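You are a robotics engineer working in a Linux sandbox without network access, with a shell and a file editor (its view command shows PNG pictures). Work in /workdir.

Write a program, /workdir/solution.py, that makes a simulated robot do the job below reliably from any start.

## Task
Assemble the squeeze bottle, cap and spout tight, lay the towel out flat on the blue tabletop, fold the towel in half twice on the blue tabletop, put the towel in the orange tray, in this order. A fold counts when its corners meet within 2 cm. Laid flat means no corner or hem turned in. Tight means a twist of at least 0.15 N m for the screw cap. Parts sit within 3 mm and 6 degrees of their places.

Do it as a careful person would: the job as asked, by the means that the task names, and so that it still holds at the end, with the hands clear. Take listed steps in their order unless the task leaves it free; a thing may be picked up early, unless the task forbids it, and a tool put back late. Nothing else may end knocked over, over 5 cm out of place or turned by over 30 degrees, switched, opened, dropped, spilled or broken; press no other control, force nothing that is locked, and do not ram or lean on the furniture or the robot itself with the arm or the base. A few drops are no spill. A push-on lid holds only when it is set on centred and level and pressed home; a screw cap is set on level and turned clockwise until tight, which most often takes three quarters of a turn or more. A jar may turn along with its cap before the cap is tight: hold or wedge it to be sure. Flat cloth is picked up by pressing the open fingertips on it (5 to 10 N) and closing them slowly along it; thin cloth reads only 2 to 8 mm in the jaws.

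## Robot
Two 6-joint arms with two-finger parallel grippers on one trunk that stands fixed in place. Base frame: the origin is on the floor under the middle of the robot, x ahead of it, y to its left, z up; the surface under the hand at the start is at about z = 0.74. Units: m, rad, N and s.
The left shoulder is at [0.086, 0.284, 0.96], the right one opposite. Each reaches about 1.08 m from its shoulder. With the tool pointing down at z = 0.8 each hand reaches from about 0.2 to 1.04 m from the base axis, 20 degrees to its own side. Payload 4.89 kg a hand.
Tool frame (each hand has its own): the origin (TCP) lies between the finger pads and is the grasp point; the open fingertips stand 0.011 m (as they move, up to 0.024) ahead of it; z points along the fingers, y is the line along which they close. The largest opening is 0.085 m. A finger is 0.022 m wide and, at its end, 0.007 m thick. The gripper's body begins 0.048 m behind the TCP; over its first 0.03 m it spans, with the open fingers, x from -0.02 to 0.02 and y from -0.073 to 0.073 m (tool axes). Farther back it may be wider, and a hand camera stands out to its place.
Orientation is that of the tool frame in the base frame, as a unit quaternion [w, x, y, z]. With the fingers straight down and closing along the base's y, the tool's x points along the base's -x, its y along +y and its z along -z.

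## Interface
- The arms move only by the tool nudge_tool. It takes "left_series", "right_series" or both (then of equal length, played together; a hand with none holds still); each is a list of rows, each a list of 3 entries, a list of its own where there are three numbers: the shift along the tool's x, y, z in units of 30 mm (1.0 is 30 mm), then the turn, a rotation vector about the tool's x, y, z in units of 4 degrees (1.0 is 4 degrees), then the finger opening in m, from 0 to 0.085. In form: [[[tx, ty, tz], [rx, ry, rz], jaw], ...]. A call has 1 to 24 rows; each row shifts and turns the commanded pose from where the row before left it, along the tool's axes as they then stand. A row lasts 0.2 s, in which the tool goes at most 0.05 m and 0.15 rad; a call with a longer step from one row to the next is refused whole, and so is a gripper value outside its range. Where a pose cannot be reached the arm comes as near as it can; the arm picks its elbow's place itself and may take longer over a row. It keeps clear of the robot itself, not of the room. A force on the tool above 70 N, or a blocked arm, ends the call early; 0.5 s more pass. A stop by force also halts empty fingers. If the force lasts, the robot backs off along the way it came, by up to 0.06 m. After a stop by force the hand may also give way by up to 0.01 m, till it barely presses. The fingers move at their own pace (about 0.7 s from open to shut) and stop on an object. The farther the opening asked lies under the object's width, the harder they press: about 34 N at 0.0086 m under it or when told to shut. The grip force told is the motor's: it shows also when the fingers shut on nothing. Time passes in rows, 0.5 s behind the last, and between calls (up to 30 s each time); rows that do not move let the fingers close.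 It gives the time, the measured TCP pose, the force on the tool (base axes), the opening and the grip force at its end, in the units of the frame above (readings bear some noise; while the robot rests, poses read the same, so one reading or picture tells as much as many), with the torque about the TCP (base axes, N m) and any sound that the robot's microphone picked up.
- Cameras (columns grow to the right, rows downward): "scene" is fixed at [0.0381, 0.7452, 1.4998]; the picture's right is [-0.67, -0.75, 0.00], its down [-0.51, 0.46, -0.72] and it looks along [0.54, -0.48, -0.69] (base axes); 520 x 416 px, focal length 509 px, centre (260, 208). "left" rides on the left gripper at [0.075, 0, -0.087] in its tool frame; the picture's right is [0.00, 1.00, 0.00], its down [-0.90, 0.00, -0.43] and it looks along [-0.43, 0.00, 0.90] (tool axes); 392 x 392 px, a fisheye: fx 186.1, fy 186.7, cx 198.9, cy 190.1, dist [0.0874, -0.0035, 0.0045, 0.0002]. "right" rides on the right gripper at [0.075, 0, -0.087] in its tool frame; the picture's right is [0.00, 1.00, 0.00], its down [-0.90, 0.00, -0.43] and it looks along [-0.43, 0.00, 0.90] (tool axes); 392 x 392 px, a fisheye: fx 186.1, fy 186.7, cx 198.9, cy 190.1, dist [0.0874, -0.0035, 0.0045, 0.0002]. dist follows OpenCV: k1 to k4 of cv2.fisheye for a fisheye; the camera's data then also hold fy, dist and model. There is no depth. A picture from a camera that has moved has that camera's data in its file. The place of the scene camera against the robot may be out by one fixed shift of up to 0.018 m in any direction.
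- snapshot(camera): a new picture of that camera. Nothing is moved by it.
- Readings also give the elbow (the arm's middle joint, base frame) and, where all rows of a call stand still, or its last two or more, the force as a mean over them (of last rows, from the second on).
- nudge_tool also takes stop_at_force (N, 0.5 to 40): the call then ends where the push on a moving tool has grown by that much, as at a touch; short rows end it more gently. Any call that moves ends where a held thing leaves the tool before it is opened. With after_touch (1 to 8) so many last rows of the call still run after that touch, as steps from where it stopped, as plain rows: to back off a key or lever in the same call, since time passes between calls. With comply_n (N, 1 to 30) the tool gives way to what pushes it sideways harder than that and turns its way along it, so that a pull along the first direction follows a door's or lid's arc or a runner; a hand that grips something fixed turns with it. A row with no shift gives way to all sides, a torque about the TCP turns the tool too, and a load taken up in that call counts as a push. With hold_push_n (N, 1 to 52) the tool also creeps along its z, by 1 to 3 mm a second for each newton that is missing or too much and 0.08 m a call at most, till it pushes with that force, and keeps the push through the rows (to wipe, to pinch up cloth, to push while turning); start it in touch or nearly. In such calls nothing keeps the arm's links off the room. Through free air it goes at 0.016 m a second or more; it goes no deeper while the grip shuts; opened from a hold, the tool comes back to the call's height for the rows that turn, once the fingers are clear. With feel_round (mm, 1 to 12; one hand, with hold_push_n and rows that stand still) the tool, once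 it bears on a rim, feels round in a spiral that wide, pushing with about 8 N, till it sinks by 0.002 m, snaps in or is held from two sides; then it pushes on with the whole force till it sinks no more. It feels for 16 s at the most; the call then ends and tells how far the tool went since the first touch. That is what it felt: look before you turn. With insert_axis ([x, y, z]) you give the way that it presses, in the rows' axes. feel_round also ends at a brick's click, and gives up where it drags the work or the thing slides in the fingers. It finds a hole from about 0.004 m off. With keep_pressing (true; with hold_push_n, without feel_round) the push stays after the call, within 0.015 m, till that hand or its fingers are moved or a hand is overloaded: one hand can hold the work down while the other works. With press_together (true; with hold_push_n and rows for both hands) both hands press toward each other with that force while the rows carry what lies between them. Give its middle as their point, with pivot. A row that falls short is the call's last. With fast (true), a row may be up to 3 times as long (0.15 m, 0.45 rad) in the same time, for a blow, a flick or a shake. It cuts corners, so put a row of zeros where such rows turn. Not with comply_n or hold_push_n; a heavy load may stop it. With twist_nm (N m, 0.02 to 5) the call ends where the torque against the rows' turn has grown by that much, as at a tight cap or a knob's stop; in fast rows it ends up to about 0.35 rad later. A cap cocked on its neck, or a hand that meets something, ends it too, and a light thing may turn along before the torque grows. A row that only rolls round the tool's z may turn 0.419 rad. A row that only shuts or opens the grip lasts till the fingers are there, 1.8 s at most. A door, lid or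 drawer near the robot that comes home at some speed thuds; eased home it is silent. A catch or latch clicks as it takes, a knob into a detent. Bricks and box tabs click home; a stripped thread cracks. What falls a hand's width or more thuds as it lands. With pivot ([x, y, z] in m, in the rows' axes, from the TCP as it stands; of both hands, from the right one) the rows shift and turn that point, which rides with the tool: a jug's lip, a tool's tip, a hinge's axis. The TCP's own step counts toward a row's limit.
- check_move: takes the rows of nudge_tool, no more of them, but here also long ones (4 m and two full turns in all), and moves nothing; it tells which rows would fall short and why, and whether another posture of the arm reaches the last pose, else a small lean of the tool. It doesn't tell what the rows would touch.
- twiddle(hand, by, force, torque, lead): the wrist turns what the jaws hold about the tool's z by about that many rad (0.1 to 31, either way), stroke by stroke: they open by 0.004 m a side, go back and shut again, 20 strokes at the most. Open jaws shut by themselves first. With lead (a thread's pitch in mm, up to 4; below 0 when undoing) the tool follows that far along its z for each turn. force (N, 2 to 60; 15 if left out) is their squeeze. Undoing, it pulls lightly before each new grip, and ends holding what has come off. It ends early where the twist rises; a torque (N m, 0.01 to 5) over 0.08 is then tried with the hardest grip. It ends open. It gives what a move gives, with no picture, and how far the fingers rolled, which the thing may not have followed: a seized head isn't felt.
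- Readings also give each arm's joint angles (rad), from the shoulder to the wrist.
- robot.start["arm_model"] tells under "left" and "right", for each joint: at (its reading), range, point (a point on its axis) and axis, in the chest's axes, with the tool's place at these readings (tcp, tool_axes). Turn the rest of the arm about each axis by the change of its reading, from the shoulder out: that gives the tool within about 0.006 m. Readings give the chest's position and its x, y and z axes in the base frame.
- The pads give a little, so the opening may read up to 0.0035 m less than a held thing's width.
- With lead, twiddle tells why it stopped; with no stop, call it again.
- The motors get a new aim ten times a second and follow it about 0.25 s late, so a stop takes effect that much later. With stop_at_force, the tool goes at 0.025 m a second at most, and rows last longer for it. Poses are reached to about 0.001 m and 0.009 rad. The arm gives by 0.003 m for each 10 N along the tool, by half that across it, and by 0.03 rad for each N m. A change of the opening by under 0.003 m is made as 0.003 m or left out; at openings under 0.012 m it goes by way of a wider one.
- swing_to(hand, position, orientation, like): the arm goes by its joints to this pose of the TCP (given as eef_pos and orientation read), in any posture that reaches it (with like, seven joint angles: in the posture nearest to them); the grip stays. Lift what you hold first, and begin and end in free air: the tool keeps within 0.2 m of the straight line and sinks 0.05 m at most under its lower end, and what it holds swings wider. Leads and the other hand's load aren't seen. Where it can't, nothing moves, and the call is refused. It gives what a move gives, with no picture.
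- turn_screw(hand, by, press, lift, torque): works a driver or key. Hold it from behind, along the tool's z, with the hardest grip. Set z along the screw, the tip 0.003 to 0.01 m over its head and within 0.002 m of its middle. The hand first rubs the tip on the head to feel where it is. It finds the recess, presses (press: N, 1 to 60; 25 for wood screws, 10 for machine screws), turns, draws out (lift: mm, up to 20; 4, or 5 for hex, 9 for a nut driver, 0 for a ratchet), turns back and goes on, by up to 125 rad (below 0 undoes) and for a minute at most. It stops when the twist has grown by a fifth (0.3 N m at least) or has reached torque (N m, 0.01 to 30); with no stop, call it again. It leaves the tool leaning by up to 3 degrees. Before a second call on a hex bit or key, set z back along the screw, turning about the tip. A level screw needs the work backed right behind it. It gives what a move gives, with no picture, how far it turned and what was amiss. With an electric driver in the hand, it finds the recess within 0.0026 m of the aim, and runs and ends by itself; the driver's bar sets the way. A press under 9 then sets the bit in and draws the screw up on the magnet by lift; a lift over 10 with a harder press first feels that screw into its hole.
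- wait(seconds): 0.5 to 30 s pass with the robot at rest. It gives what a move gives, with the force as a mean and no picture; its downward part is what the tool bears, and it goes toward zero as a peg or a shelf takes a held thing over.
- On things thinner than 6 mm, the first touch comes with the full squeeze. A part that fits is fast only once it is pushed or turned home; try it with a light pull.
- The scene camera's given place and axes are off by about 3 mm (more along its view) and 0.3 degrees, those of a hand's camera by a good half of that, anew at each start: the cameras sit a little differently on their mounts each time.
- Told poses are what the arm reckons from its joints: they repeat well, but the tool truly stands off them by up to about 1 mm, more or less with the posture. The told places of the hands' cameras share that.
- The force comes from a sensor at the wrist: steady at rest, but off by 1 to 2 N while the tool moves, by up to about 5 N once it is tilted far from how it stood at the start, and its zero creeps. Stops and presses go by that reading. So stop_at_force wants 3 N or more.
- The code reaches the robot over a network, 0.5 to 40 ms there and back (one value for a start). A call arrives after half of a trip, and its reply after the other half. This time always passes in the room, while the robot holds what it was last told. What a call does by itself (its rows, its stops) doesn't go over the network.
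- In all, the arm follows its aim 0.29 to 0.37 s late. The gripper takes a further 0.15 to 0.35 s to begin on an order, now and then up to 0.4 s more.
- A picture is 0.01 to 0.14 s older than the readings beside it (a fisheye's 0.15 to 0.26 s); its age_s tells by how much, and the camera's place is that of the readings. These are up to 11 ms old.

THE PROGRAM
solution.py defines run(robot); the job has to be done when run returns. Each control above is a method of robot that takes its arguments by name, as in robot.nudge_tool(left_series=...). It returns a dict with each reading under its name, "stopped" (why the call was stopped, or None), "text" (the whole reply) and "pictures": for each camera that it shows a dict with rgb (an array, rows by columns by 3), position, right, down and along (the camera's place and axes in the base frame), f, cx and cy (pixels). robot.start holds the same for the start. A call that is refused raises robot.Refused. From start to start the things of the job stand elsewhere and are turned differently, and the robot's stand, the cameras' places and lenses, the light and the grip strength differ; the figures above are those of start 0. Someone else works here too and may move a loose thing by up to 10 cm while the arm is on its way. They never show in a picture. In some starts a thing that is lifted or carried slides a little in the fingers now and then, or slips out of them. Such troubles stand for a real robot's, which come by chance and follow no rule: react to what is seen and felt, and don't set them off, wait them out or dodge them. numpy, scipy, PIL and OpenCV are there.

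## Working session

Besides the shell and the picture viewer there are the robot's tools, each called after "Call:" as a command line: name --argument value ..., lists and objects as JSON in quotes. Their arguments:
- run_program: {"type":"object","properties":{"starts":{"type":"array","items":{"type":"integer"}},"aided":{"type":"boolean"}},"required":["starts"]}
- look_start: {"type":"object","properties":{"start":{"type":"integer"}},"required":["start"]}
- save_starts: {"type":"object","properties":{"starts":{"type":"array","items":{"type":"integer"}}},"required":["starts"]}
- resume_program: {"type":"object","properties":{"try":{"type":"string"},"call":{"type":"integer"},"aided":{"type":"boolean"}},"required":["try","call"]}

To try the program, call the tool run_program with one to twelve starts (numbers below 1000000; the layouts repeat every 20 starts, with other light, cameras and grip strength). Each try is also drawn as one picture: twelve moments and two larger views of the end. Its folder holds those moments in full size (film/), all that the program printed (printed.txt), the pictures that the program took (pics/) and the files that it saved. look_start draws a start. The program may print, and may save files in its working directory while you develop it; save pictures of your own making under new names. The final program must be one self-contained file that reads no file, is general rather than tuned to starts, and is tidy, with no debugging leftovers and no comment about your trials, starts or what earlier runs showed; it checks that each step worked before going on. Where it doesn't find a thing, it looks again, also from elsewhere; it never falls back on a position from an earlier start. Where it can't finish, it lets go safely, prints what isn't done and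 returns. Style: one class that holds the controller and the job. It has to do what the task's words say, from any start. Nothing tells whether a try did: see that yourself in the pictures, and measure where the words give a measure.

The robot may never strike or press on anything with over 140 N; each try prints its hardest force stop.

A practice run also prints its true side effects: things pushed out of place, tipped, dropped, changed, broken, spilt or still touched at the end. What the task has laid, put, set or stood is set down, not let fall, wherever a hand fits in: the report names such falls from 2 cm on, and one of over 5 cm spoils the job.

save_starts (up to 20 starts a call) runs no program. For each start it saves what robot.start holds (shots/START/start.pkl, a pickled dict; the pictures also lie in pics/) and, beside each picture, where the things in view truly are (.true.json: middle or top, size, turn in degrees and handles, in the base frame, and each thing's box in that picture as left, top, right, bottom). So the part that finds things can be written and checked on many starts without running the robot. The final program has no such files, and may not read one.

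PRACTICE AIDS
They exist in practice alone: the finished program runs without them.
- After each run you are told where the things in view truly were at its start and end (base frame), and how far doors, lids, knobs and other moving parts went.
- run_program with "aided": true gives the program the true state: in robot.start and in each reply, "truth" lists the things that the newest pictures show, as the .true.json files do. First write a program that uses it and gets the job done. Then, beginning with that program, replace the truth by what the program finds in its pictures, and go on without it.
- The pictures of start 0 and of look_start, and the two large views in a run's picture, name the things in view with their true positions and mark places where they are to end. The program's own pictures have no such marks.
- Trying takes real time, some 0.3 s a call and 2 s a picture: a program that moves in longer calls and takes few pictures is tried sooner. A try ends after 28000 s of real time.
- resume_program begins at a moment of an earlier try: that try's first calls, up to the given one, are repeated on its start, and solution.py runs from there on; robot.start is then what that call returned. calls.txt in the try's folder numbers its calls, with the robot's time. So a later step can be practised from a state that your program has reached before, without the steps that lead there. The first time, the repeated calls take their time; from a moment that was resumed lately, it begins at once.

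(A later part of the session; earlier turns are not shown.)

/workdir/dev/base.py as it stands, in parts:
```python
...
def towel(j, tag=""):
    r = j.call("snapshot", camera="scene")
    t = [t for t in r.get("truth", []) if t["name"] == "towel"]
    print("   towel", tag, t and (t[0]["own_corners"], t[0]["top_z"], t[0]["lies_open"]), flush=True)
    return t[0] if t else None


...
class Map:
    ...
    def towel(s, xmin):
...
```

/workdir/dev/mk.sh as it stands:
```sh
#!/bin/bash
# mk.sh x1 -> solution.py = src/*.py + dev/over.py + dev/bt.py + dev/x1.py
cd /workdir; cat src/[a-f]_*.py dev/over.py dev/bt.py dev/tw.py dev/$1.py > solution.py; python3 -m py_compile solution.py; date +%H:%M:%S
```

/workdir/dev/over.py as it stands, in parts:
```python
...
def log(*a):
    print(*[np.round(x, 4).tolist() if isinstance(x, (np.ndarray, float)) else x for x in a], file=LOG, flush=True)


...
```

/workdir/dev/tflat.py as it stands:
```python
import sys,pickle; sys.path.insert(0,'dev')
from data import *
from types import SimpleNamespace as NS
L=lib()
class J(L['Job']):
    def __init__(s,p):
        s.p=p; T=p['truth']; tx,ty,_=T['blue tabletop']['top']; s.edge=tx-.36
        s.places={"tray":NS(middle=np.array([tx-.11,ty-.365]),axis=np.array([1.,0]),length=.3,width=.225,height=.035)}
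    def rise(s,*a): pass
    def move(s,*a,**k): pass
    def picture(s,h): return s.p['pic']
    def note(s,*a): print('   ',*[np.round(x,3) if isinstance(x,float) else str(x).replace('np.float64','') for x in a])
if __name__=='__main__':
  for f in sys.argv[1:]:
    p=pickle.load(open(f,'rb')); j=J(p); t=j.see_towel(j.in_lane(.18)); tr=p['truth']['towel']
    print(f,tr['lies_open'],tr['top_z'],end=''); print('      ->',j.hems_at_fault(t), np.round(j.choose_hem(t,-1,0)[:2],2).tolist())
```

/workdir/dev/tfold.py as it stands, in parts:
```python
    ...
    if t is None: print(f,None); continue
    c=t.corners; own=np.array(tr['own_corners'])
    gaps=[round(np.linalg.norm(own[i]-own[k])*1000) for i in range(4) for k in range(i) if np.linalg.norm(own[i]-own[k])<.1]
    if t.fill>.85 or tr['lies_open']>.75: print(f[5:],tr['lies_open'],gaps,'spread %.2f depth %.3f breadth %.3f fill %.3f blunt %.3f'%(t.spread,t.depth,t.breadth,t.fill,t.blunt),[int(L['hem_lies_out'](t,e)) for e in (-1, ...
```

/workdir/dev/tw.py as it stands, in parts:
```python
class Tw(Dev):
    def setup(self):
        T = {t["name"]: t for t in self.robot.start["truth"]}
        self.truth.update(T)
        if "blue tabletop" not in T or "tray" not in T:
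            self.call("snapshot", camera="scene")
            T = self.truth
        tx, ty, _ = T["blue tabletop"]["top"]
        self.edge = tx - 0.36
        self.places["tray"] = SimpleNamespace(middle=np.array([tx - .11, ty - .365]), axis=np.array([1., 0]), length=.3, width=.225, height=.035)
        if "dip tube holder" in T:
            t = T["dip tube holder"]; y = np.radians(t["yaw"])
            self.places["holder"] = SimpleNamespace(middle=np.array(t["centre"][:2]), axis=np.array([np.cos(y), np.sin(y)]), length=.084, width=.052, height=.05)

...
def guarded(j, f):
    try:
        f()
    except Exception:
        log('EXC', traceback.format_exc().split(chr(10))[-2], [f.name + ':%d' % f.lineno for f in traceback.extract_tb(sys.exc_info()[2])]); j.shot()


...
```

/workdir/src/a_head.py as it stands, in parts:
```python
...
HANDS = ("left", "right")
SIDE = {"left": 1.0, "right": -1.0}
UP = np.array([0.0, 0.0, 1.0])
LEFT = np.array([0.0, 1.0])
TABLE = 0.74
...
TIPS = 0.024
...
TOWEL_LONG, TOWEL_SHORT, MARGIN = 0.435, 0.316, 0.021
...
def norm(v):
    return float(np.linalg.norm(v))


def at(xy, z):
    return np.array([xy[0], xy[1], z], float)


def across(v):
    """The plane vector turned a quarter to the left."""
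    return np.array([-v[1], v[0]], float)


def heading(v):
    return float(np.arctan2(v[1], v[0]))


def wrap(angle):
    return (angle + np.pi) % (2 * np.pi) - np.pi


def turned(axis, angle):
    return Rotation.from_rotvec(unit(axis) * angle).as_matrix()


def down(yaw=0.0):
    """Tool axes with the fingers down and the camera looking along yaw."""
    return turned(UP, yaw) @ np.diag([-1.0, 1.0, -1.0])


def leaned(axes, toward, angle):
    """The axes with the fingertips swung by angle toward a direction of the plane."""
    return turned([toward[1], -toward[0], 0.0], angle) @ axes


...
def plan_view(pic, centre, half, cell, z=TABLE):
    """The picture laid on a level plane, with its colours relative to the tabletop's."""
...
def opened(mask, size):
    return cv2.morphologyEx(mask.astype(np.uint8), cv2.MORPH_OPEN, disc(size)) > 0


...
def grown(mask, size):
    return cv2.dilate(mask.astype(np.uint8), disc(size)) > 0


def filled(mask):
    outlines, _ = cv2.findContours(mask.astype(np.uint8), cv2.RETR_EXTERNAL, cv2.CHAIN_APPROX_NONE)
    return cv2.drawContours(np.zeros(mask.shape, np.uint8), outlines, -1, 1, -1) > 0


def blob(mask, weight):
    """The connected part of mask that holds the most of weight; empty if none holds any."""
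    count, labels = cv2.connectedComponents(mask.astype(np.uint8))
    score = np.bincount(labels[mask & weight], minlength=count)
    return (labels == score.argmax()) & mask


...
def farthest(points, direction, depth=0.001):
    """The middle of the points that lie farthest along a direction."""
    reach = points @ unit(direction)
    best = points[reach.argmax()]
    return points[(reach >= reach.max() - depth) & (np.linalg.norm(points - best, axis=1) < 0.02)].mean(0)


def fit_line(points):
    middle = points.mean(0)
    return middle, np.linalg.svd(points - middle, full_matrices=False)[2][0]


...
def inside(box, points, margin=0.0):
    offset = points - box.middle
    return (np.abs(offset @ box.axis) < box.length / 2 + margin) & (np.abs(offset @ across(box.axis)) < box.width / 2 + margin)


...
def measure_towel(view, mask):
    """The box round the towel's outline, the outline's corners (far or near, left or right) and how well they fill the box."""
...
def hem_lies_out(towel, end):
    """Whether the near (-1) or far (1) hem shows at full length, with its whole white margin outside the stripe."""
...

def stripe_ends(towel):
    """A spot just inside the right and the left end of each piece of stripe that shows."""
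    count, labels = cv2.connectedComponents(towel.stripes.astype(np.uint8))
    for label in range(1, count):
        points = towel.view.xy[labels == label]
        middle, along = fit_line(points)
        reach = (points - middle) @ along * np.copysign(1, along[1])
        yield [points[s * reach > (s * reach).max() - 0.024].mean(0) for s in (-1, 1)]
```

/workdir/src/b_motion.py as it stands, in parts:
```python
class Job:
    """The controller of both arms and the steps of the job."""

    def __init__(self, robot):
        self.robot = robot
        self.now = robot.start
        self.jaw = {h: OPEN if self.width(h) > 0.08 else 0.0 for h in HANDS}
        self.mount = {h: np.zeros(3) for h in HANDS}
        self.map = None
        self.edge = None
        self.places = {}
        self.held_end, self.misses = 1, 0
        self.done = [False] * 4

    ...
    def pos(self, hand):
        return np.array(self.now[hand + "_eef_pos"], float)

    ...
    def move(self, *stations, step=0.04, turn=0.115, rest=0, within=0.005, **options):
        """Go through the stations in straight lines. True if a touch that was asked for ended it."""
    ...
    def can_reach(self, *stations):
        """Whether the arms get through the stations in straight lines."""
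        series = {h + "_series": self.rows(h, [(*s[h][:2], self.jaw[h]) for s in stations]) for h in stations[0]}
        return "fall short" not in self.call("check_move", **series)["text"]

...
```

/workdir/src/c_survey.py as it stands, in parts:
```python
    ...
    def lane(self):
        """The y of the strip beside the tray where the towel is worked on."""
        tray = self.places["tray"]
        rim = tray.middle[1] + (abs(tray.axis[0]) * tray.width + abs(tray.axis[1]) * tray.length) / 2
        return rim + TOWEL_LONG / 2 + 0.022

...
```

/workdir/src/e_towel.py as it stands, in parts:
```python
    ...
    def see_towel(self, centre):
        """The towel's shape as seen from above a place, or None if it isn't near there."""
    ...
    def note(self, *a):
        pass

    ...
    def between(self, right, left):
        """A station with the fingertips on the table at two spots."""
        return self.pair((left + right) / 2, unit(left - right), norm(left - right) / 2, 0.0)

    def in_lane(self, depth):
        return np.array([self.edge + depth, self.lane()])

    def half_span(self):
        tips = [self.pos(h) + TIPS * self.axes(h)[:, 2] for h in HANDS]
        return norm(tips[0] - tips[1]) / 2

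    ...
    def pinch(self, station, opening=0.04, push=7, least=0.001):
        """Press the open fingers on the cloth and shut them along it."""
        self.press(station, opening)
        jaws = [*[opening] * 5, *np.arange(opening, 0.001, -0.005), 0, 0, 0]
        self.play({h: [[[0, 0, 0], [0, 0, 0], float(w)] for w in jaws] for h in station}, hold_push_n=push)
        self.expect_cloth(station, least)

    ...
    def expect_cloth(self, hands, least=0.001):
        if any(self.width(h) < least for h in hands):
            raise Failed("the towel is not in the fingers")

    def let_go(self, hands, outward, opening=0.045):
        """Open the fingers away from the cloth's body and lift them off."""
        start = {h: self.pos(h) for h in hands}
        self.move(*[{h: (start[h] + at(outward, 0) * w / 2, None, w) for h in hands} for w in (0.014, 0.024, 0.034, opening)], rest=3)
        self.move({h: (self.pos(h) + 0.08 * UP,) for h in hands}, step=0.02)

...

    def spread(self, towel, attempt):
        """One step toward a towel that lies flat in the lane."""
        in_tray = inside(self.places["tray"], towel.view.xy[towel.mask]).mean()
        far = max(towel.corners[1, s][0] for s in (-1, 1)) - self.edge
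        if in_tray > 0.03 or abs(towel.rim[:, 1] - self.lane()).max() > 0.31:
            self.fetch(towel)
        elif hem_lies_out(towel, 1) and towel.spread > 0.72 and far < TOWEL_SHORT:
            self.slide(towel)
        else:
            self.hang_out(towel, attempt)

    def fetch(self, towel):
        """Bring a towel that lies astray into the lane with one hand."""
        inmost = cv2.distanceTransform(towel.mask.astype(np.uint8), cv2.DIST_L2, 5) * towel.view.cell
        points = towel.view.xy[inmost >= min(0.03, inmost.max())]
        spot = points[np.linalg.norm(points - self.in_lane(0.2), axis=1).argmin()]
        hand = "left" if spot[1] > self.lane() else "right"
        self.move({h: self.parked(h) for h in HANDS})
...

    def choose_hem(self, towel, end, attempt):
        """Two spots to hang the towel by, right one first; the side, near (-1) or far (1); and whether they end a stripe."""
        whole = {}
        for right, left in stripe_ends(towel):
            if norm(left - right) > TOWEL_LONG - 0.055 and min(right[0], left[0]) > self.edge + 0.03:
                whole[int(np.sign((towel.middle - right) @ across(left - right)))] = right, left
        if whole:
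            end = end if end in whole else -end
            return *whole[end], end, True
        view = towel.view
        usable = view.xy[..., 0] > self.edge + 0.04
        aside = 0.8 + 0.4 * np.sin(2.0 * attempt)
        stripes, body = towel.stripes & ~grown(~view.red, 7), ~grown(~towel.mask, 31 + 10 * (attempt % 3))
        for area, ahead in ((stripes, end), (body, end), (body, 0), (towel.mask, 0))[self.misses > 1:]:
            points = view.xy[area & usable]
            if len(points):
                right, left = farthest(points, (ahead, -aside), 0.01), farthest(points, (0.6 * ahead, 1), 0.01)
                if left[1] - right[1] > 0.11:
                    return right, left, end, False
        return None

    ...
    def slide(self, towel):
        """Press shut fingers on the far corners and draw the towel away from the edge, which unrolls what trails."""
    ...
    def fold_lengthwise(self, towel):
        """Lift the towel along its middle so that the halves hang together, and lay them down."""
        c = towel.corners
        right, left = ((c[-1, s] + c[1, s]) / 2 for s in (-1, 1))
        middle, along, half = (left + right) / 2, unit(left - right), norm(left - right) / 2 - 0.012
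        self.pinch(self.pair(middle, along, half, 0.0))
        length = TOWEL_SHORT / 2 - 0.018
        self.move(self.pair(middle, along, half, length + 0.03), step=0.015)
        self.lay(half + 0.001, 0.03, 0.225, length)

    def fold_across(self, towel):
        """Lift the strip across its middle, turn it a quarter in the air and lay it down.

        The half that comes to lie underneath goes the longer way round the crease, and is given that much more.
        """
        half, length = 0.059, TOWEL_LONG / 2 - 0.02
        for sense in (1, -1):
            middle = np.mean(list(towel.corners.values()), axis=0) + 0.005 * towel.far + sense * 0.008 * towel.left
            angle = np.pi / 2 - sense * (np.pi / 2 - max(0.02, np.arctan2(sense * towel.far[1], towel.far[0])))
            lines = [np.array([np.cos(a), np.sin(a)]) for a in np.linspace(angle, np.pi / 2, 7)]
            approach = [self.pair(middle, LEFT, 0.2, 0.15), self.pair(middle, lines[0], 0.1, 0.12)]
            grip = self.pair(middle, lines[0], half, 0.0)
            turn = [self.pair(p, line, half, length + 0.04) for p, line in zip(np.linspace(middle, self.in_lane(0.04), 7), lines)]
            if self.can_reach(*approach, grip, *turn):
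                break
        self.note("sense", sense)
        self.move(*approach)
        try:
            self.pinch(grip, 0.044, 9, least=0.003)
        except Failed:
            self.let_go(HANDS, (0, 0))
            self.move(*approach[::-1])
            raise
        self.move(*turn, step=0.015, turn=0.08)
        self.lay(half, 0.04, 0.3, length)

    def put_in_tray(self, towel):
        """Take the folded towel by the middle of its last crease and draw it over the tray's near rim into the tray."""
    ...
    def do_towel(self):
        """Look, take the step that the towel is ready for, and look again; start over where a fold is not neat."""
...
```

```bash
cd /workdir && cat dev/tfold.py; cat > dev/tstripe.py <<'EOF'
import sys, pickle, glob, numpy as np
exec(open('/workdir/src/a_head.py').read().split('class Job')[0])
def towel_of(d):
    T=d['truth']; tx,ty,_=T['blue tabletop']['top']; edge=tx-.36
    c=np.array([edge+.18, ty-.0125])
    view=plan_view(d['pic'],c,0.40,0.001)
    depth=view.xy[...,0]-edge
    pale=view.seen&(depth>0.003)&(depth<0.45)&(view.warm>0.19)&(view.green<0.5)&~grown(view.orange,4)
    mask=filled(blob(opened(pale,4),opened(view.red,5)&~grown(view.orange,15)))
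    return measure_towel(view,mask) if mask.sum()>5000 else None
if __name__=='__main__':
  for f in sys.argv[1:]:
    d=pickle.load(open(f,'rb'))
    if 'towel' not in d['truth']: continue
    t=towel_of(d)
    if t is None or t.spread<.7: continue
    own=np.array(d['truth']['towel']['own_corners'])
    s=[(int(np.sign((t.middle-r)@across(l-r)))*1, round(norm(l-r)*1000)) for r,l in stripe_ends(t) if norm(l-r)>.3]
    o=sorted(own.tolist()); 
    print(f[5:-4],d['truth']['towel']['lies_open'],s,'true near/far',round(norm(np.subtract(o[0],o[1]))*1000),round(norm(np.subtract(o[2],o[3]))*1000),'b%.3f'%t.breadth,int(hem_lies_out(t,-1)),int(hem_lies_out(t,1)))
EOF
python3 dev/tstripe.py runs/030_start*/p*.pkl runs/03[89]*/p*.pkl runs/037_start{6,13}/p0*.pkl 2>&1 | cut -c1-120 | head -70
```

```text
import sys,pickle; sys.path.insert(0,'dev')
from tflat import *
for f in sys.argv[1:]:
    p=pickle.load(open(f,'rb')); j=J(p); tr=p['truth']['towel']
    T=p['truth']
    if 'dip tube holder' in T:
        t=T['dip tube holder']; y=np.radians(t['yaw']); j.places['holder']=NS(middle=np.array(t["centre"][:2]), axis=np.array([np.cos(y), np.sin(y)]), length=.084, width=.052, height=.05)
    t=j.see_towel(p['pos'][:2]-[.075,0])
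    if t is None: print(f,None); continue
    c=t.corners; own=np.array(tr['own_corners'])
    gaps=[round(np.linalg.norm(own[i]-own[k])*1000) for i in range(4) for k in range(i) if np.linalg.norm(own[i]-own[k])<.1]
    if t.fill>.85 or tr['lies_open']>.75: print(f[5:],tr['lies_open'],gaps,'spread %.2f depth %.3f breadth %.3f fill %.3f blunt %.3f'%(t.spread,t.depth,t.breadth,t.fill,t.blunt),[int(L['hem_lies_out'](t,e)) for e in (-1,1)])
030_start0/p018 0.77 [(1, 389)] true near/far 409 410 b0.424 0 0
030_start0/p030 0.89 [(-1, 409)] true near/far 433 416 b0.470 1 0
030_start0/p045 0.84 [(1, 411)] true near/far 425 429 b0.445 0 1
030_start0/p055 0.99 [(1, 412), (-1, 411)] true near/far 432 429 b0.447 1 1
030_start1/p035 0.79 [(1, 326), (-1, 341)] true near/far 397 356 b0.426 0 0
030_start1/p050 0.84 [(1, 418)] true near/far 409 423 b0.453 0 0
030_start1/p062 0.9 [(-1, 411)] true near/far 432 425 b0.609 0 0
030_start1/p075 0.84 [(1, 412)] true near/far 421 432 b0.446 0 1
030_start1/p083 1.0 [(1, 413), (-1, 411)] true near/far 430 433 b0.447 1 1
030_start2/p035 0.89 [(-1, 407)] true near/far 432 423 b0.491 0 0
030_start2/p050 0.84 [(1, 412)] true near/far 424 433 b0.445 0 1
030_start2/p058 1.0 [(1, 414), (-1, 410)] true near/far 430 433 b0.448 1 1
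030_start3/p034 0.89 [(1, 408), (-1, 410)] true near/far 413 410 b0.446 0 0
030_start3/p047 0.84 [(1, 412)] true near/far 417 431 b0.446 0 1
030_start3/p055 1.0 [(1, 414), (-1, 413)] true near/far 430 432 b0.448 1 1
030_start4/p030 0.89 [(1, 379), (-1, 403)] true near/far 399 403 b0.461 0 0
030_start4/p045 0.87 [(1, 413)] true near/far 415 435 b0.450 0 1
030_start4/p057 0.89 [(-1, 416)] true near/far 432 429 b0.454 1 0
030_start4/p065 0.93 [(-1, 417)] true near/far 433 430 b0.454 0 0
030_start4/p073 0.9 [(-1, 417)] true near/far 433 431 b0.452 1 0
030_start4/p081 0.94 [(-1, 417)] true near/far 434 430 b0.452 0 0
030_start4/p091 0.9 [(-1, 412)] true near/far 429 430 b0.453 0 0
030_start4/p099 0.91 [(-1, 414)] true near/far 429 432 b0.451 1 0
030_start4/p107 0.93 [(-1, 418)] true near/far 433 431 b0.452 0 0
030_start4/p115 0.9 [(-1, 416)] true near/far 432 433 b0.453 1 0
030_start4/p128 0.85 [(1, 412)] true near/far 427 431 b0.445 0 1
030_start4/p138 1.0 [(1, 413), (-1, 416)] true near/far 433 432 b0.448 1 1
038_start12/p002 0.8 [(1, 354), (-1, 370)] true near/far 330 364 b0.402 0 0
038_start12/p019 0.84 [(1, 408)] true near/far 336 428 b0.451 0 1
038_start12/p031 0.89 [(1, 417), (-1, 413)] true near/far 415 427 b0.453 0 0
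039_start12/p002 0.78 [(1, 345)] true near/far 374 369 b0.441 0 0
039_start12/p017 0.78 [(-1, 408)] true near/far 411 377 b0.456 0 0
039_start12/p031 0.9 [(1, 412), (-1, 322)] true near/far 400 432 b0.458 0 1
037_start6/p016 0.85 [(1, 379)] true near/far 366 396 b0.608 0 0
037_start6/p028 0.87 [(1, 321), (-1, 405)] true near/far 411 393 b0.590 0 0
037_start6/p041 0.84 [(1, 411)] true near/far 420 422 b0.447 0 1
037_start6/p051 0.99 [(1, 413), (-1, 412)] true near/far 430 422 b0.449 1 1
037_start13/p018 0.78 [(1, 312)] true near/far 397 387 b0.434 0 0
037_start13/p030 0.91 [(1, 408), (-1, 408)] true near/far 431 405 b0.613 0 0
037_start13/p045 0.83 [(1, 400)] true near/far 426 401 b0.442 0 0
037_start13/p059 0.91 [(1, 340), (-1, 413)] true near/far 420 398 b0.448 0 0
037_start13/p072 0.83 [(1, 407)] true near/far 422 409 b0.444 0 0
037_start13/p086 0.92 [(-1, 408)] true near/far 433 418 b0.612 0 0
037_start13/p099 0.85 [(1, 407)] true near/far 426 415 b0.444 0 0
```

```bash
cd /workdir && cp src/e_towel.py dev/old/e_towel_037.py && python3 - <<'EOF'
import re
s=open('src/e_towel.py').read()
def sub(name, new):
    global s
    m=re.search(r'    def %s\(.*?(?=\n    def |\n    # ----|\Z)'%name, s, re.S)
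    assert m, name
    s=s[:m.start()]+new.strip('\n')+'\n'+s[m.end():]
sub('pair','''
    def pair(self, middle, left, half, height, pitch=0.0):
        """A station with the hands side by side along left, shutting across it, the fingertips at that height.

        The cameras stand outward, hands that are close together lean apart, and pitch swings the fingertips back.
        """
        lean = np.clip(2.3 * (0.12 - half), 0.0, 0.25)
        axes = {h: leaned(leaned(down(heading(-SIDE[h] * left)), -SIDE[h] * left, lean), across(left), pitch) for h in HANDS}
        return {h: (at(middle + SIDE[h] * half * left, TABLE + height) - TIPS * r[:, 2], r) for h, r in axes.items()}
''')
sub('lay','''
    def lay(self, half, path, step=0.014):
        """Lay down what hangs from both hands along a path of (depth, aside, height, pitch) in the lane."""
        stations = [self.pair(self.in_lane(depth) + aside * LEFT, LEFT, half, height, pitch) for depth, aside, height, pitch in path]
        self.move(stations[0], step=0.025, rest=4)
        self.expect_cloth(HANDS)
        self.move(*stations[1:], step=step)
        self.let_go(HANDS, (np.sign(path[-1][0] - path[0][0]), 0), 0.03 if path[-1][3] else 0.045)
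''')
sub('spread','''
    def spread(self, towel, attempt):
        """One step toward a towel that lies flat in the lane."""
        in_tray = inside(self.places["tray"], towel.view.xy[towel.mask]).mean()
        far = max(towel.corners[1, s][0] for s in (-1, 1)) - self.edge
        hems = whole_stripes(towel, self.edge + 0.03)
        end = -self.held_end
        if in_tray > 0.03 or abs(towel.rim[:, 1] - self.lane()).max() > 0.31:
            self.fetch(towel)
        elif hem_lies_out(towel, 1) and towel.spread > 0.72 and far < TOWEL_SHORT:
            self.slide(towel)
        elif hems and self.misses < 2:
            end = end if end in hems else -end
            self.hang_by_hem(towel, hems[end], end)
        else:
            self.hang_loosely(towel, end, attempt)
''')
sub('choose_hem','''
    def choose_spots(self, towel, end, loose, attempt):
        """A station on two spots toward the near (-1) or far (1) end, clear of the corners and well inside the loose side."""
        view = towel.view
        usable = view.xy[..., 0] > self.edge + 0.04
        stripes, body = towel.stripes & ~grown(~view.red, 9), ~grown(~towel.mask, 51 + 10 * (attempt % 3))
        for area, ahead in ((stripes, end), (body, end), (body, 0), (towel.mask, 0))[self.misses % 4 > 1:]:
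            points = view.xy[area & usable]
            if not len(points):
                continue
            ways = {"right": (ahead, -0.8 - 0.4 * np.sin(2.0 * attempt)), "left": (0.6 * ahead, 1.0)}
            ends = {h: farthest(points, ways[h]) for h in HANDS}
            span = norm(ends["left"] - ends["right"])
            insets = {h: np.clip(span - 0.22, 0.025, 0.11) if h == loose else 0.03 for h in HANDS}
            points = points[np.all([np.linalg.norm(points - ends[h], axis=1) > insets[h] for h in HANDS], axis=0)]
            if not len(points):
                continue
            spots = {h: farthest(points, ways[h], 0.01) for h in HANDS}
            apart = spots["left"] - spots["right"]
            if apart[1] < 0.115:
                continue
            station = self.between(spots["right"], spots["left"])
            for h in HANDS if area is stripes else ():
                along = fit_line(view.xy[towel.stripes & (np.linalg.norm(view.xy - spots[h], axis=-1) < 0.028)])[1]
                limit = min(0.8, 6 * (norm(apart) - 0.115))
                twist = np.clip(wrap(2 * (heading(along) - heading(apart))) / 2, -limit, limit)
                station[h] = station[h][0], turned(UP, twist) @ station[h][1]
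            return station
        return None

    def hang(self, station, opening, height):
        """Lift the towel by two spots and pull them taut. Half the distance between them."""
        self.misses += 1
        self.pinch(station, opening)
        self.misses = 0
        middle = self.in_lane(0.2)
        self.move({h: (self.pos(h) + 0.05 * UP,) for h in HANDS}, self.pair(middle, LEFT, self.half_span() - 0.005, height), step=0.03, rest=1)
        self.move(self.pair(middle, LEFT, TOWEL_LONG / 2 + 0.01, height), step=0.003, stop_at_force=3)
        return self.half_span() - 0.002

    def hang_loosely(self, towel, end, attempt):
        """Hang the towel with one side dangling, and lay it down so that this side and the other hem trail and open."""
        loose = "left" if self.loose_passes % 3 == 2 else "right"
        station = self.choose_spots(towel, end, loose, attempt)
        if station is None:
            return self.fetch(towel)
        self.note("loose", end, loose)
        half = self.hang(station, 0.04 + 0.005 * (self.misses % 3), 0.35)
        self.held_end, self.loose_passes = end, self.loose_passes + 1
        slack = TOWEL_LONG / 2 - 0.03 - half
        self.note("slack", slack)
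        path = [(0.0, 1, 0.35), (0.02, 1, 0.29), (0.08, 1, 0.24), (0.19, 1, 0.17), (0.23, 0.7, 0.12), (0.29, 0.07, 0.03), (0.30, 0, 0.009)]
        self.lay(half, [(0.01 + way if end > 0 else 0.35 - way, SIDE[loose] * (min(0.14, 2 * slack + 0.02) * trail - slack), height, 0)
                        for way, trail, height in path], step=0.02)
''')
sub('hang_out','''
    def hang_by_hem(self, towel, spots, end):
        """Hang the towel by both ends of a stripe and lay it down so that the other hem trails and comes to lie straight.

        A nearly flat towel is let go with its near hem just over the table's edge, where it drops open. One that keeps
        an upturned corner is turned over now and then.
        """
        length = TOWEL_SHORT - 0.052
        half = self.hang(self.between(*spots), 0.04, length + 0.04)
        self.hem_passes += 1
        self.held_end = -end if self.hem_passes % 6 == 5 else end
        self.note("hem", end, self.held_end)
        start, stop = (0.0, 0.31) if self.held_end > 0 else (0.31, -0.012) if towel.spread > 0.85 else (0.35, 0.05)
        self.lay(half, trailing_path(start, stop, length), step=0.02)
''')
s=s.replace("self.lay(half + 0.001, 0.03, 0.225, length)","self.lay(half + 0.001, trailing_path(0.03, 0.225, length))")
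sub('fold_across','''
    def fold_across(self, towel):
        """Lift the strip across its middle, turn it a quarter in the air and draw it onto the table over the front edge.

        The fingers end pitched back, since a sharp bend at their tips would leave the lower half short.
        """
        half, length = 0.059, TOWEL_LONG / 2 - 0.02
        for sense in (1, -1):
            middle = np.mean(list(towel.corners.values()), axis=0) + 0.005 * towel.far + sense * 0.003 * towel.left
            angle = np.pi / 2 - sense * (np.pi / 2 - max(0.02, np.arctan2(sense * towel.far[1], towel.far[0])))
            lines = [np.array([np.cos(a), np.sin(a)]) for a in np.linspace(angle, np.pi / 2, 7)]
            approach = [self.pair(middle, LEFT, 0.2, 0.15), self.pair(middle, lines[0], 0.1, 0.12)]
            grip = self.pair(middle, lines[0], half, 0.0)
            turn = [self.pair(p, line, half, length + 0.04) for p, line in zip(np.linspace(middle, self.in_lane(0.04), 7), lines)]
            if self.can_reach(*approach, grip, *turn):
                break
        self.note("sense", sense)
        self.move(*approach)
        try:
            self.pinch(grip, 0.04, 8, least=0.003)
        except Failed:
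            self.let_go(HANDS, (0, 0))
            self.move(*approach[::-1])
            raise
        self.move(*turn, step=0.015, turn=0.08)
        self.lay(half, [(-0.045, 0, length + 0.04, 0), (-0.045, 0, 0.10, 0), (0.03, 0, 0.09, 0.1), (0.15, 0, 0.045, 0.5), (0.245, 0, 0.016, 0.62)])
''')
open('src/e_towel.py','w').write(s)

a=open('src/a_head.py').read()
m=re.search(r'def stripe_ends\(.*?(?=\n\nclass Job)', a, re.S)
a=a[:m.start()]+'''def whole_stripes(towel, nearest):
    """For the near (-1) and the far (1) stripe, if it shows at full length: a spot just inside its right and its left end."""
    count, labels = cv2.connectedComponents(towel.stripes.astype(np.uint8))
    whole = {}
    for label in range(1, count):
        points = towel.view.xy[labels == label]
        middle, along = fit_line(points)
        reach = (points - middle) @ along * np.copysign(1, along[1])
        right, left = (points[s * reach > (s * reach).max() - 0.024].mean(0) for s in (-1, 1))
        if norm(left - right) > TOWEL_LONG - 0.036 and min(right[0], left[0]) > nearest:
            whole[int(np.sign((towel.middle - right) @ across(left - right)))] = right, left
    return whole


def trailing_path(start, end, length):
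    """A path for cloth that hangs by that length: its lower end is set down and dragged, and the rest follows."""
    way, spare = np.sign(end - start), abs(end - start) - length
    path = [(start, length + 0.03), (start + 0.01 * way, length + 0.01), (start + 0.06 * way, length - 0.02),
            (start + (0.06 + spare) * way, length - 0.04), (end - 0.015 * way, 0.024), (end, 0.009)]
    return [(depth, 0, height, 0) for depth, height in path]
'''+a[m.end():]
open('src/a_head.py','w').write(a)
b=open('src/b_motion.py').read() ; 
for f in ('src/a_head.py','src/b_motion.py'):
    t=open(f).read()
    t=t.replace("self.held_end, self.misses = 1, 0","self.held_end = 1\n        self.misses = self.loose_passes = self.hem_passes = 0")
    open(f,'w').write(t)
EOF
cat > dev/y8.py <<'EOF'


class Stop(Exception):
    pass


class T2(Tw):
    cap = 430
    def find_towel(self, expected):
        t = super().find_towel(expected)
        if self.now["time"] - self.robot.start["time"] > self.cap: raise Stop("cap")
        return t

    def fold_across(self, towel):
        super().fold_across(towel)
        self.cap = min(self.cap, self.now["time"] + 20)

    def lay(self, half, path, **k):
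        if path[-1][3]:
            log("  reach", self.can_reach(*[self.pair(self.in_lane(d), LEFT, half, h, p) for d, a, h, p in path]))
        super().lay(half, path, **k)


def run(robot):
    j = T2(robot); j.setup()
    def f():
        j.do_towel()
        log("END", j.now["time"])
    guarded(j, f)
EOF
grep -n "misses" src/*.py | head -20; dev/mk.sh y8
```

```text
src/b_motion.py:12:        self.held_end, self.misses = 1, 0
src/e_towel.py:141:        elif hems and self.misses < 2:
src/e_towel.py:163:        for area, ahead in ((stripes, end), (body, end), (body, 0), (towel.mask, 0))[self.misses % 4 > 1:]:
src/e_towel.py:189:        self.misses += 1
src/e_towel.py:191:        self.misses = 0
src/e_towel.py:204:        half = self.hang(station, 0.04 + 0.005 * (self.misses % 3), 0.35)
09:46:11Traceback (most recent call last):
  File "<stdin>", line 146, in <module>
AttributeError: 'NoneType' object has no attribute 'start'
```

```bash
cd /workdir && python3 - <<'EOF'
a=open('src/a_head.py').read()
i=a.index('def stripe_ends(')
a=a[:i]+'''def whole_stripes(towel, nearest):
    """For the near (-1) and the far (1) stripe, if it shows at full length: a spot just inside its right and its left end."""
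    count, labels = cv2.connectedComponents(towel.stripes.astype(np.uint8))
    whole = {}
    for label in range(1, count):
        points = towel.view.xy[labels == label]
        middle, along = fit_line(points)
        reach = (points - middle) @ along * np.copysign(1, along[1])
        right, left = (points[s * reach > (s * reach).max() - 0.024].mean(0) for s in (-1, 1))
        if norm(left - right) > TOWEL_LONG - 0.036 and min(right[0], left[0]) > nearest:
            whole[int(np.sign((towel.middle - right) @ across(left - right)))] = right, left
    return whole


def trailing_path(start, end, length):
    """A path for cloth that hangs by that length: its lower end is set down and dragged, and the rest follows."""
    way, spare = np.sign(end - start), abs(end - start) - length
    path = [(start, length + 0.03), (start + 0.01 * way, length + 0.01), (start + 0.06 * way, length - 0.02),
            (start + (0.06 + spare) * way, length - 0.04), (end - 0.015 * way, 0.024), (end, 0.009)]
    return [(depth, 0, height, 0) for depth, height in path]


'''
open('src/a_head.py','w').write(a)
t=open('src/b_motion.py').read()
t=t.replace("self.held_end, self.misses = 1, 0","self.held_end = 1\n        self.misses = self.loose_passes = self.hem_passes = 0")
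open('src/b_motion.py','w').write(t)
EOF
dev/mk.sh y8; cat dev/tflat.py
cat > dev/tspots.py <<'EOF'
import sys,pickle; sys.path.insert(0,'dev')
from tflat import *
import cv2
ims=[]
for f in sys.argv[1:]:
    p=pickle.load(open(f,'rb')); j=J(p); j.misses=0
    t=j.see_towel(p['pos'][:2]-[.075,0])
    st=j.choose_spots(t,-1,'right',0)
    o=t.view.rgb[...,::-1].copy(); v=t.view
    px=lambda q:(int((v.xy[0,0,1]-q[1])/v.cell),int((v.xy[0,0,0]-q[0])/v.cell))
    if st:
        for h,(q,r) in st.items():
            tip=q+.024*r[:,2]
            for s in (-1,1):
                c=tip+s*.02*r[:,1]
                cv2.line(o,px(c-.011*r[:,0]),px(c+.011*r[:,0]),(255,0,0),3)
    c=px(t.middle); ims.append(cv2.resize(np.pad(o,((200,200),(200,200),(0,0)))[c[1]+60:c[1]+340,c[0]+10:c[0]+390],None,fx=.68,fy=.68))
while len(ims)%5: ims.append(0*ims[0])
cv2.imwrite('tmp/a.png',np.vstack([np.hstack(ims[i:i+5]) for i in range(0,len(ims),5)]))
EOF
python3 dev/tspots.py $(for s in 0 1 2 3 4 5; do ls runs/030_start$s/p*.pkl | sed -n 2p; done; for s in 6 8 12 13; do ls runs/037_start$s/p*.pkl | sed -n 2p; done )
```

```text
09:46:30
import sys,pickle; sys.path.insert(0,'dev')
from data import *
from types import SimpleNamespace as NS
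L=lib()
class J(L['Job']):
    def __init__(s,p):
        s.p=p; T=p['truth']; tx,ty,_=T['blue tabletop']['top']; s.edge=tx-.36
        s.places={"tray":NS(middle=np.array([tx-.11,ty-.365]),axis=np.array([1.,0]),length=.3,width=.225,height=.035)}
    def rise(s,*a): pass
    def move(s,*a,**k): pass
    def picture(s,h): return s.p['pic']
    def note(s,*a): print('   ',*[np.round(x,3) if isinstance(x,float) else str(x).replace('np.float64','') for x in a])
if __name__=='__main__':
  for f in sys.argv[1:]:
    p=pickle.load(open(f,'rb')); j=J(p); t=j.see_towel(j.in_lane(.18)); tr=p['truth']['towel']
    print(f,tr['lies_open'],tr['top_z'],end=''); print('      ->',j.hems_at_fault(t), np.round(j.choose_hem(t,-1,0)[:2],2).tolist())
```

View /workdir/tmp/a.png

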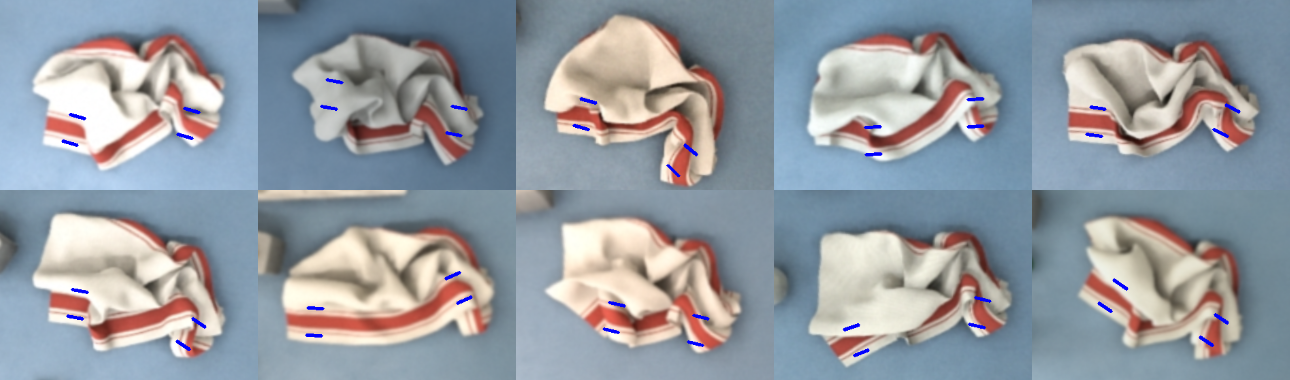

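Call:
run_program --starts '[0,1,2,8,12,13]' --aided true

```text
start 0: the program ran to its end; ended at 373 s after 134 calls; force stops 0; side effects: none; picture: runs/040_start0/film.png
truly, at the start (base frame, m): squeeze bottle middle [0.739, 0.541, 0.804], turned -37.0 degrees; dip tube middle [0.734, 0.434, 0.806], turned -59.0 degrees; screw cap middle [0.469, 0.439, 0.752], turned -122.0 degrees; spout middle [0.759, 0.385, 0.806], turned -59.0 degrees; towel middle [0.65, 0.091, 0.76], its own corners [[0.599, 0.023, 0.741], [0.655, -0.021, 0.743], [0.639, 0.209, 0.741], [0.576, 0.231, 0.741]], 28% lying open; blue tabletop top [0.72, 0.05, 0.74], turned 90.0 degrees; tray top [0.61, -0.315, 0.744], turned -90.0 degrees; dip tube holder middle [0.747, 0.413, 0.765], turned -59.0 degrees
truly, at the end (base frame, m): squeeze bottle middle [0.739, 0.541, 0.804], turned -37.0 degrees; dip tube middle [0.734, 0.434, 0.806], turned -59.0 degrees; screw cap middle [0.469, 0.439, 0.752], turned -122.0 degrees; spout middle [0.759, 0.385, 0.806], turned -59.0 degrees; towel middle [0.6, -0.299, 0.751], its own corners [[0.493, -0.367, 0.745], [0.48, -0.34, 0.745], [0.477, -0.337, 0.749], [0.5, -0.334, 0.75]], 26% lying open; blue tabletop top [0.72, 0.05, 0.74], turned 90.0 degrees; tray top [0.61, -0.315, 0.744], turned -90.0 degrees; orange tray middle [0.61, -0.315, 0.757], turned -90.0 degrees; stoppers carton middle [0.87, -0.4, 0.767], turned -84.0 degrees; washed medium beaker middle [0.978, -0.3, 0.787], turned -77.0 degrees; ph strips carton middle [0.84, -0.55, 0.755], turned -87.0 degrees; washed large beaker middle [0.99, -0.41, 0.796], turned -66.0 degrees; washed medium beaker middle [0.99, -0.21, 0.787], turned -88.0 degrees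; washed small beaker middle [0.978, -0.12, 0.776], turned -99.0 degrees; bottle labels carton middle [0.98, -0.56, 0.785], turned -90.0 degrees

start 1: the program ran to its end; ended at 465 s after 155 calls; force stops 0; side effects: none; picture: runs/040_start1/film.png
truly, at the start (base frame, m): squeeze bottle middle [0.709, 0.279, 0.804], turned -47.0 degrees; dip tube middle [0.813, 0.19, 0.806], turned -91.0 degrees; screw cap middle [0.541, 0.322, 0.752], turned -48.0 degrees; spout middle [0.808, 0.135, 0.806], turned -91.0 degrees; towel middle [0.66, -0.019, 0.758], its own corners [[0.591, -0.079, 0.741], [0.664, -0.137, 0.741], [0.642, 0.078, 0.741], [0.619, 0.098, 0.741]], 26% lying open; blue tabletop top [0.77, -0.05, 0.74], turned 90.0 degrees; tray top [0.66, -0.415, 0.744], turned -90.0 degrees; orange tray middle [0.66, -0.415, 0.757], turned -90.0 degrees; dip tube holder middle [0.813, 0.166, 0.765], turned -91.0 degrees
truly, at the end (base frame, m): squeeze bottle middle [0.709, 0.279, 0.804], turned -47.0 degrees; dip tube middle [0.813, 0.189, 0.806], turned -91.0 degrees; screw cap middle [0.541, 0.322, 0.752], turned -48.0 degrees; spout middle [0.809, 0.135, 0.806], turned -90.0 degrees; towel middle [0.572, -0.065, 0.743], its own corners [[0.497, -0.281, 0.742], [0.504, -0.283, 0.742], [0.502, 0.151, 0.744], [0.505, 0.15, 0.749]], 50% lying open; blue tabletop top [0.77, -0.05, 0.74], turned 90.0 degrees; tray top [0.66, -0.415, 0.744], turned -90.0 degrees; dip tube holder middle [0.813, 0.166, 0.765], turned -91.0 degrees; orange tray middle [0.66, -0.415, 0.757], turned -90.0 degrees

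start 2: the program ran to its end; ended at 264 s after 93 calls; force stops 0; side effects: none; picture: runs/040_start2/film.png
truly, at the start (base frame, m): squeeze bottle middle [0.644, 0.335, 0.804], turned -56.0 degrees; dip tube middle [0.761, 0.293, 0.806], turned -125.0 degrees; screw cap middle [0.47, 0.34, 0.752], turned -121.0 degrees; spout middle [0.727, 0.251, 0.806], turned -125.0 degrees; towel middle [0.616, 0.037, 0.759], its own corners [[0.534, 0.012, 0.741], [0.553, -0.058, 0.752], [0.684, 0.139, 0.741], [0.577, 0.173, 0.741]], 29% lying open; blue tabletop top [0.72, 0.0, 0.74], turned 90.0 degrees; tray top [0.61, -0.365, 0.744], turned -90.0 degrees; dip tube holder middle [0.747, 0.273, 0.765], turned -125.0 degrees; orange tray middle [0.61, -0.365, 0.757], turned -90.0 degrees
truly, at the end (base frame, m): squeeze bottle middle [0.644, 0.335, 0.804], turned -56.0 degrees; dip tube middle [0.761, 0.293, 0.806], turned -125.0 degrees; screw cap middle [0.47, 0.34, 0.752], turned -121.0 degrees; spout middle [0.727, 0.251, 0.806], turned -125.0 degrees; towel middle [0.516, -0.025, 0.744], its own corners [[0.414, -0.103, 0.741], [0.411, -0.097, 0.742], [0.409, -0.102, 0.744], [0.424, -0.101, 0.746]], 25% lying open; blue tabletop top [0.72, 0.0, 0.74], turned 90.0 degrees; tray top [0.61, -0.365, 0.744], turned -90.0 degrees; dip tube holder middle [0.747, 0.273, 0.765], turned -125.0 degrees; squeeze bottle leaflet middle [0.941, 0.162, 0.873], turned -89.0 degrees; orange tray middle [0.61, -0.365, 0.757], turned -90.0 degrees

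start 8: the program ran to its end; ended at 452 s after 168 calls; force stops 0; side effects: none; picture: runs/040_start8/film.png
truly, at the start (base frame, m): squeeze bottle middle [0.769, 0.507, 0.804], turned -169.0 degrees; dip tube middle [0.853, 0.354, 0.806], turned -82.0 degrees; screw cap middle [0.878, 0.471, 0.752], turned 98.0 degrees; spout middle [0.856, 0.299, 0.806], turned -82.0 degrees; towel middle [0.715, 0.13, 0.758], its own corners [[0.654, 0.076, 0.741], [0.708, 0.01, 0.742], [0.744, 0.239, 0.741], [0.645, 0.209, 0.741]], 27% lying open; blue tabletop top [0.77, 0.05, 0.74], turned 90.0 degrees; tray top [0.66, -0.315, 0.744], turned -90.0 degrees; orange tray middle [0.66, -0.315, 0.757], turned -90.0 degrees
truly, at the end (base frame, m): squeeze bottle middle [0.769, 0.507, 0.804], turned -169.0 degrees; dip tube middle [0.853, 0.354, 0.806], turned -82.0 degrees; screw cap middle [0.878, 0.471, 0.752], turned 98.0 degrees; spout middle [0.856, 0.299, 0.806], turned -82.0 degrees; towel middle [0.652, -0.313, 0.748], its own corners [[0.55, -0.393, 0.746], [0.543, -0.389, 0.746], [0.542, -0.378, 0.753], [0.558, -0.364, 0.751]], 26% lying open; blue tabletop top [0.77, 0.05, 0.74], turned 90.0 degrees; tray top [0.66, -0.315, 0.744], turned -90.0 degrees; orange tray middle [0.66, -0.315, 0.757], turned -90.0 degrees; stoppers carton middle [0.92, -0.4, 0.767], turned -84.0 degrees; washed medium beaker middle [1.028, -0.3, 0.787], turned -77.0 degrees; ph strips carton middle [0.89, -0.55, 0.755], turned -87.0 degrees; washed large beaker middle [1.04, -0.41, 0.796], turned -66.0 degrees; washed medium beaker middle [1.04, -0.21, 0.787], turned -88.0 degrees; washed small beaker middle [1.028, -0.12, 0.776], turned -99.0 degrees

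start 12: the program ran to its end; ended at 435 s after 153 calls; force stops 0; side effects: none; picture: runs/040_start12/film.png
truly, at the start (base frame, m): squeeze bottle middle [0.69, 0.318, 0.804], turned -126.0 degrees; dip tube middle [0.871, 0.258, 0.806], turned -72.0 degrees; screw cap middle [0.824, 0.367, 0.752], turned -108.0 degrees; spout middle [0.884, 0.205, 0.806], turned -72.0 degrees; towel middle [0.685, 0.089, 0.757], its own corners [[0.644, 0.021, 0.741], [0.694, -0.031, 0.743], [0.704, 0.226, 0.741], [0.571, 0.205, 0.741]], 30% lying open; blue tabletop top [0.82, 0.0, 0.74], turned 90.0 degrees; tray top [0.71, -0.365, 0.744], turned -90.0 degrees; orange tray middle [0.71, -0.365, 0.757], turned -90.0 degrees
truly, at the end (base frame, m): squeeze bottle middle [0.69, 0.318, 0.804], turned -126.0 degrees; dip tube middle [0.871, 0.258, 0.806], turned -72.0 degrees; screw cap middle [0.824, 0.367, 0.752], turned -108.0 degrees; spout middle [0.884, 0.205, 0.806], turned -72.0 degrees; towel middle [0.62, -0.014, 0.743], its own corners [[0.548, -0.231, 0.741], [0.548, -0.229, 0.75], [0.547, 0.202, 0.742], [0.549, 0.205, 0.741]], 49% lying open; blue tabletop top [0.82, 0.0, 0.74], turned 90.0 degrees; tray top [0.71, -0.365, 0.744], turned -90.0 degrees; dip tube holder middle [0.879, 0.235, 0.765], turned -72.0 degrees; squeeze bottle leaflet middle [1.06, 0.18, 0.873], turned -90.0 degrees; orange tray middle [0.71, -0.365, 0.757], turned -90.0 degrees

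start 13: the program ran to its end; ended at 473 s after 167 calls; force stops 0; side effects: none; picture: runs/040_start13/film.png
truly, at the start (base frame, m): squeeze bottle middle [0.606, 0.296, 0.804], turned 128.0 degrees; dip tube middle [0.806, 0.298, 0.806], turned -103.0 degrees; screw cap middle [0.717, 0.259, 0.752], turned 17.0 degrees; spout middle [0.79, 0.246, 0.806], turned -103.0 degrees; towel middle [0.679, 0.034, 0.758], its own corners [[0.578, 0.003, 0.741], [0.64, -0.066, 0.741], [0.734, 0.152, 0.741], [0.671, 0.176, 0.741]], 26% lying open; blue tabletop top [0.77, -0.05, 0.74], turned 90.0 degrees; tray top [0.66, -0.415, 0.744], turned -90.0 degrees; dip tube holder middle [0.8, 0.275, 0.765], turned -103.0 degrees; orange tray middle [0.66, -0.415, 0.757], turned -90.0 degrees; squeeze bottle leaflet middle [0.985, 0.183, 0.873], turned -96.0 degrees; lens tissues carton middle [0.89, 0.54, 0.757], turned -93.0 degrees
truly, at the end (base frame, m): squeeze bottle middle [0.606, 0.296, 0.804], turned 128.0 degrees; dip tube middle [0.806, 0.298, 0.806], turned -103.0 degrees; screw cap middle [0.717, 0.259, 0.752], turned 17.0 degrees; spout middle [0.79, 0.246, 0.806], turned -103.0 degrees; towel middle [0.557, 0.036, 0.747], its own corners [[0.458, -0.1, 0.745], [0.6, -0.17, 0.741], [0.699, 0.097, 0.743], [0.485, 0.08, 0.741]], 59% lying open; blue tabletop top [0.77, -0.05, 0.74], turned 90.0 degrees; tray top [0.66, -0.415, 0.744], turned -90.0 degrees; dip tube holder middle [0.8, 0.275, 0.765], turned -103.0 degrees; squeeze bottle leaflet middle [0.985, 0.183, 0.873], turned -96.0 degrees
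```

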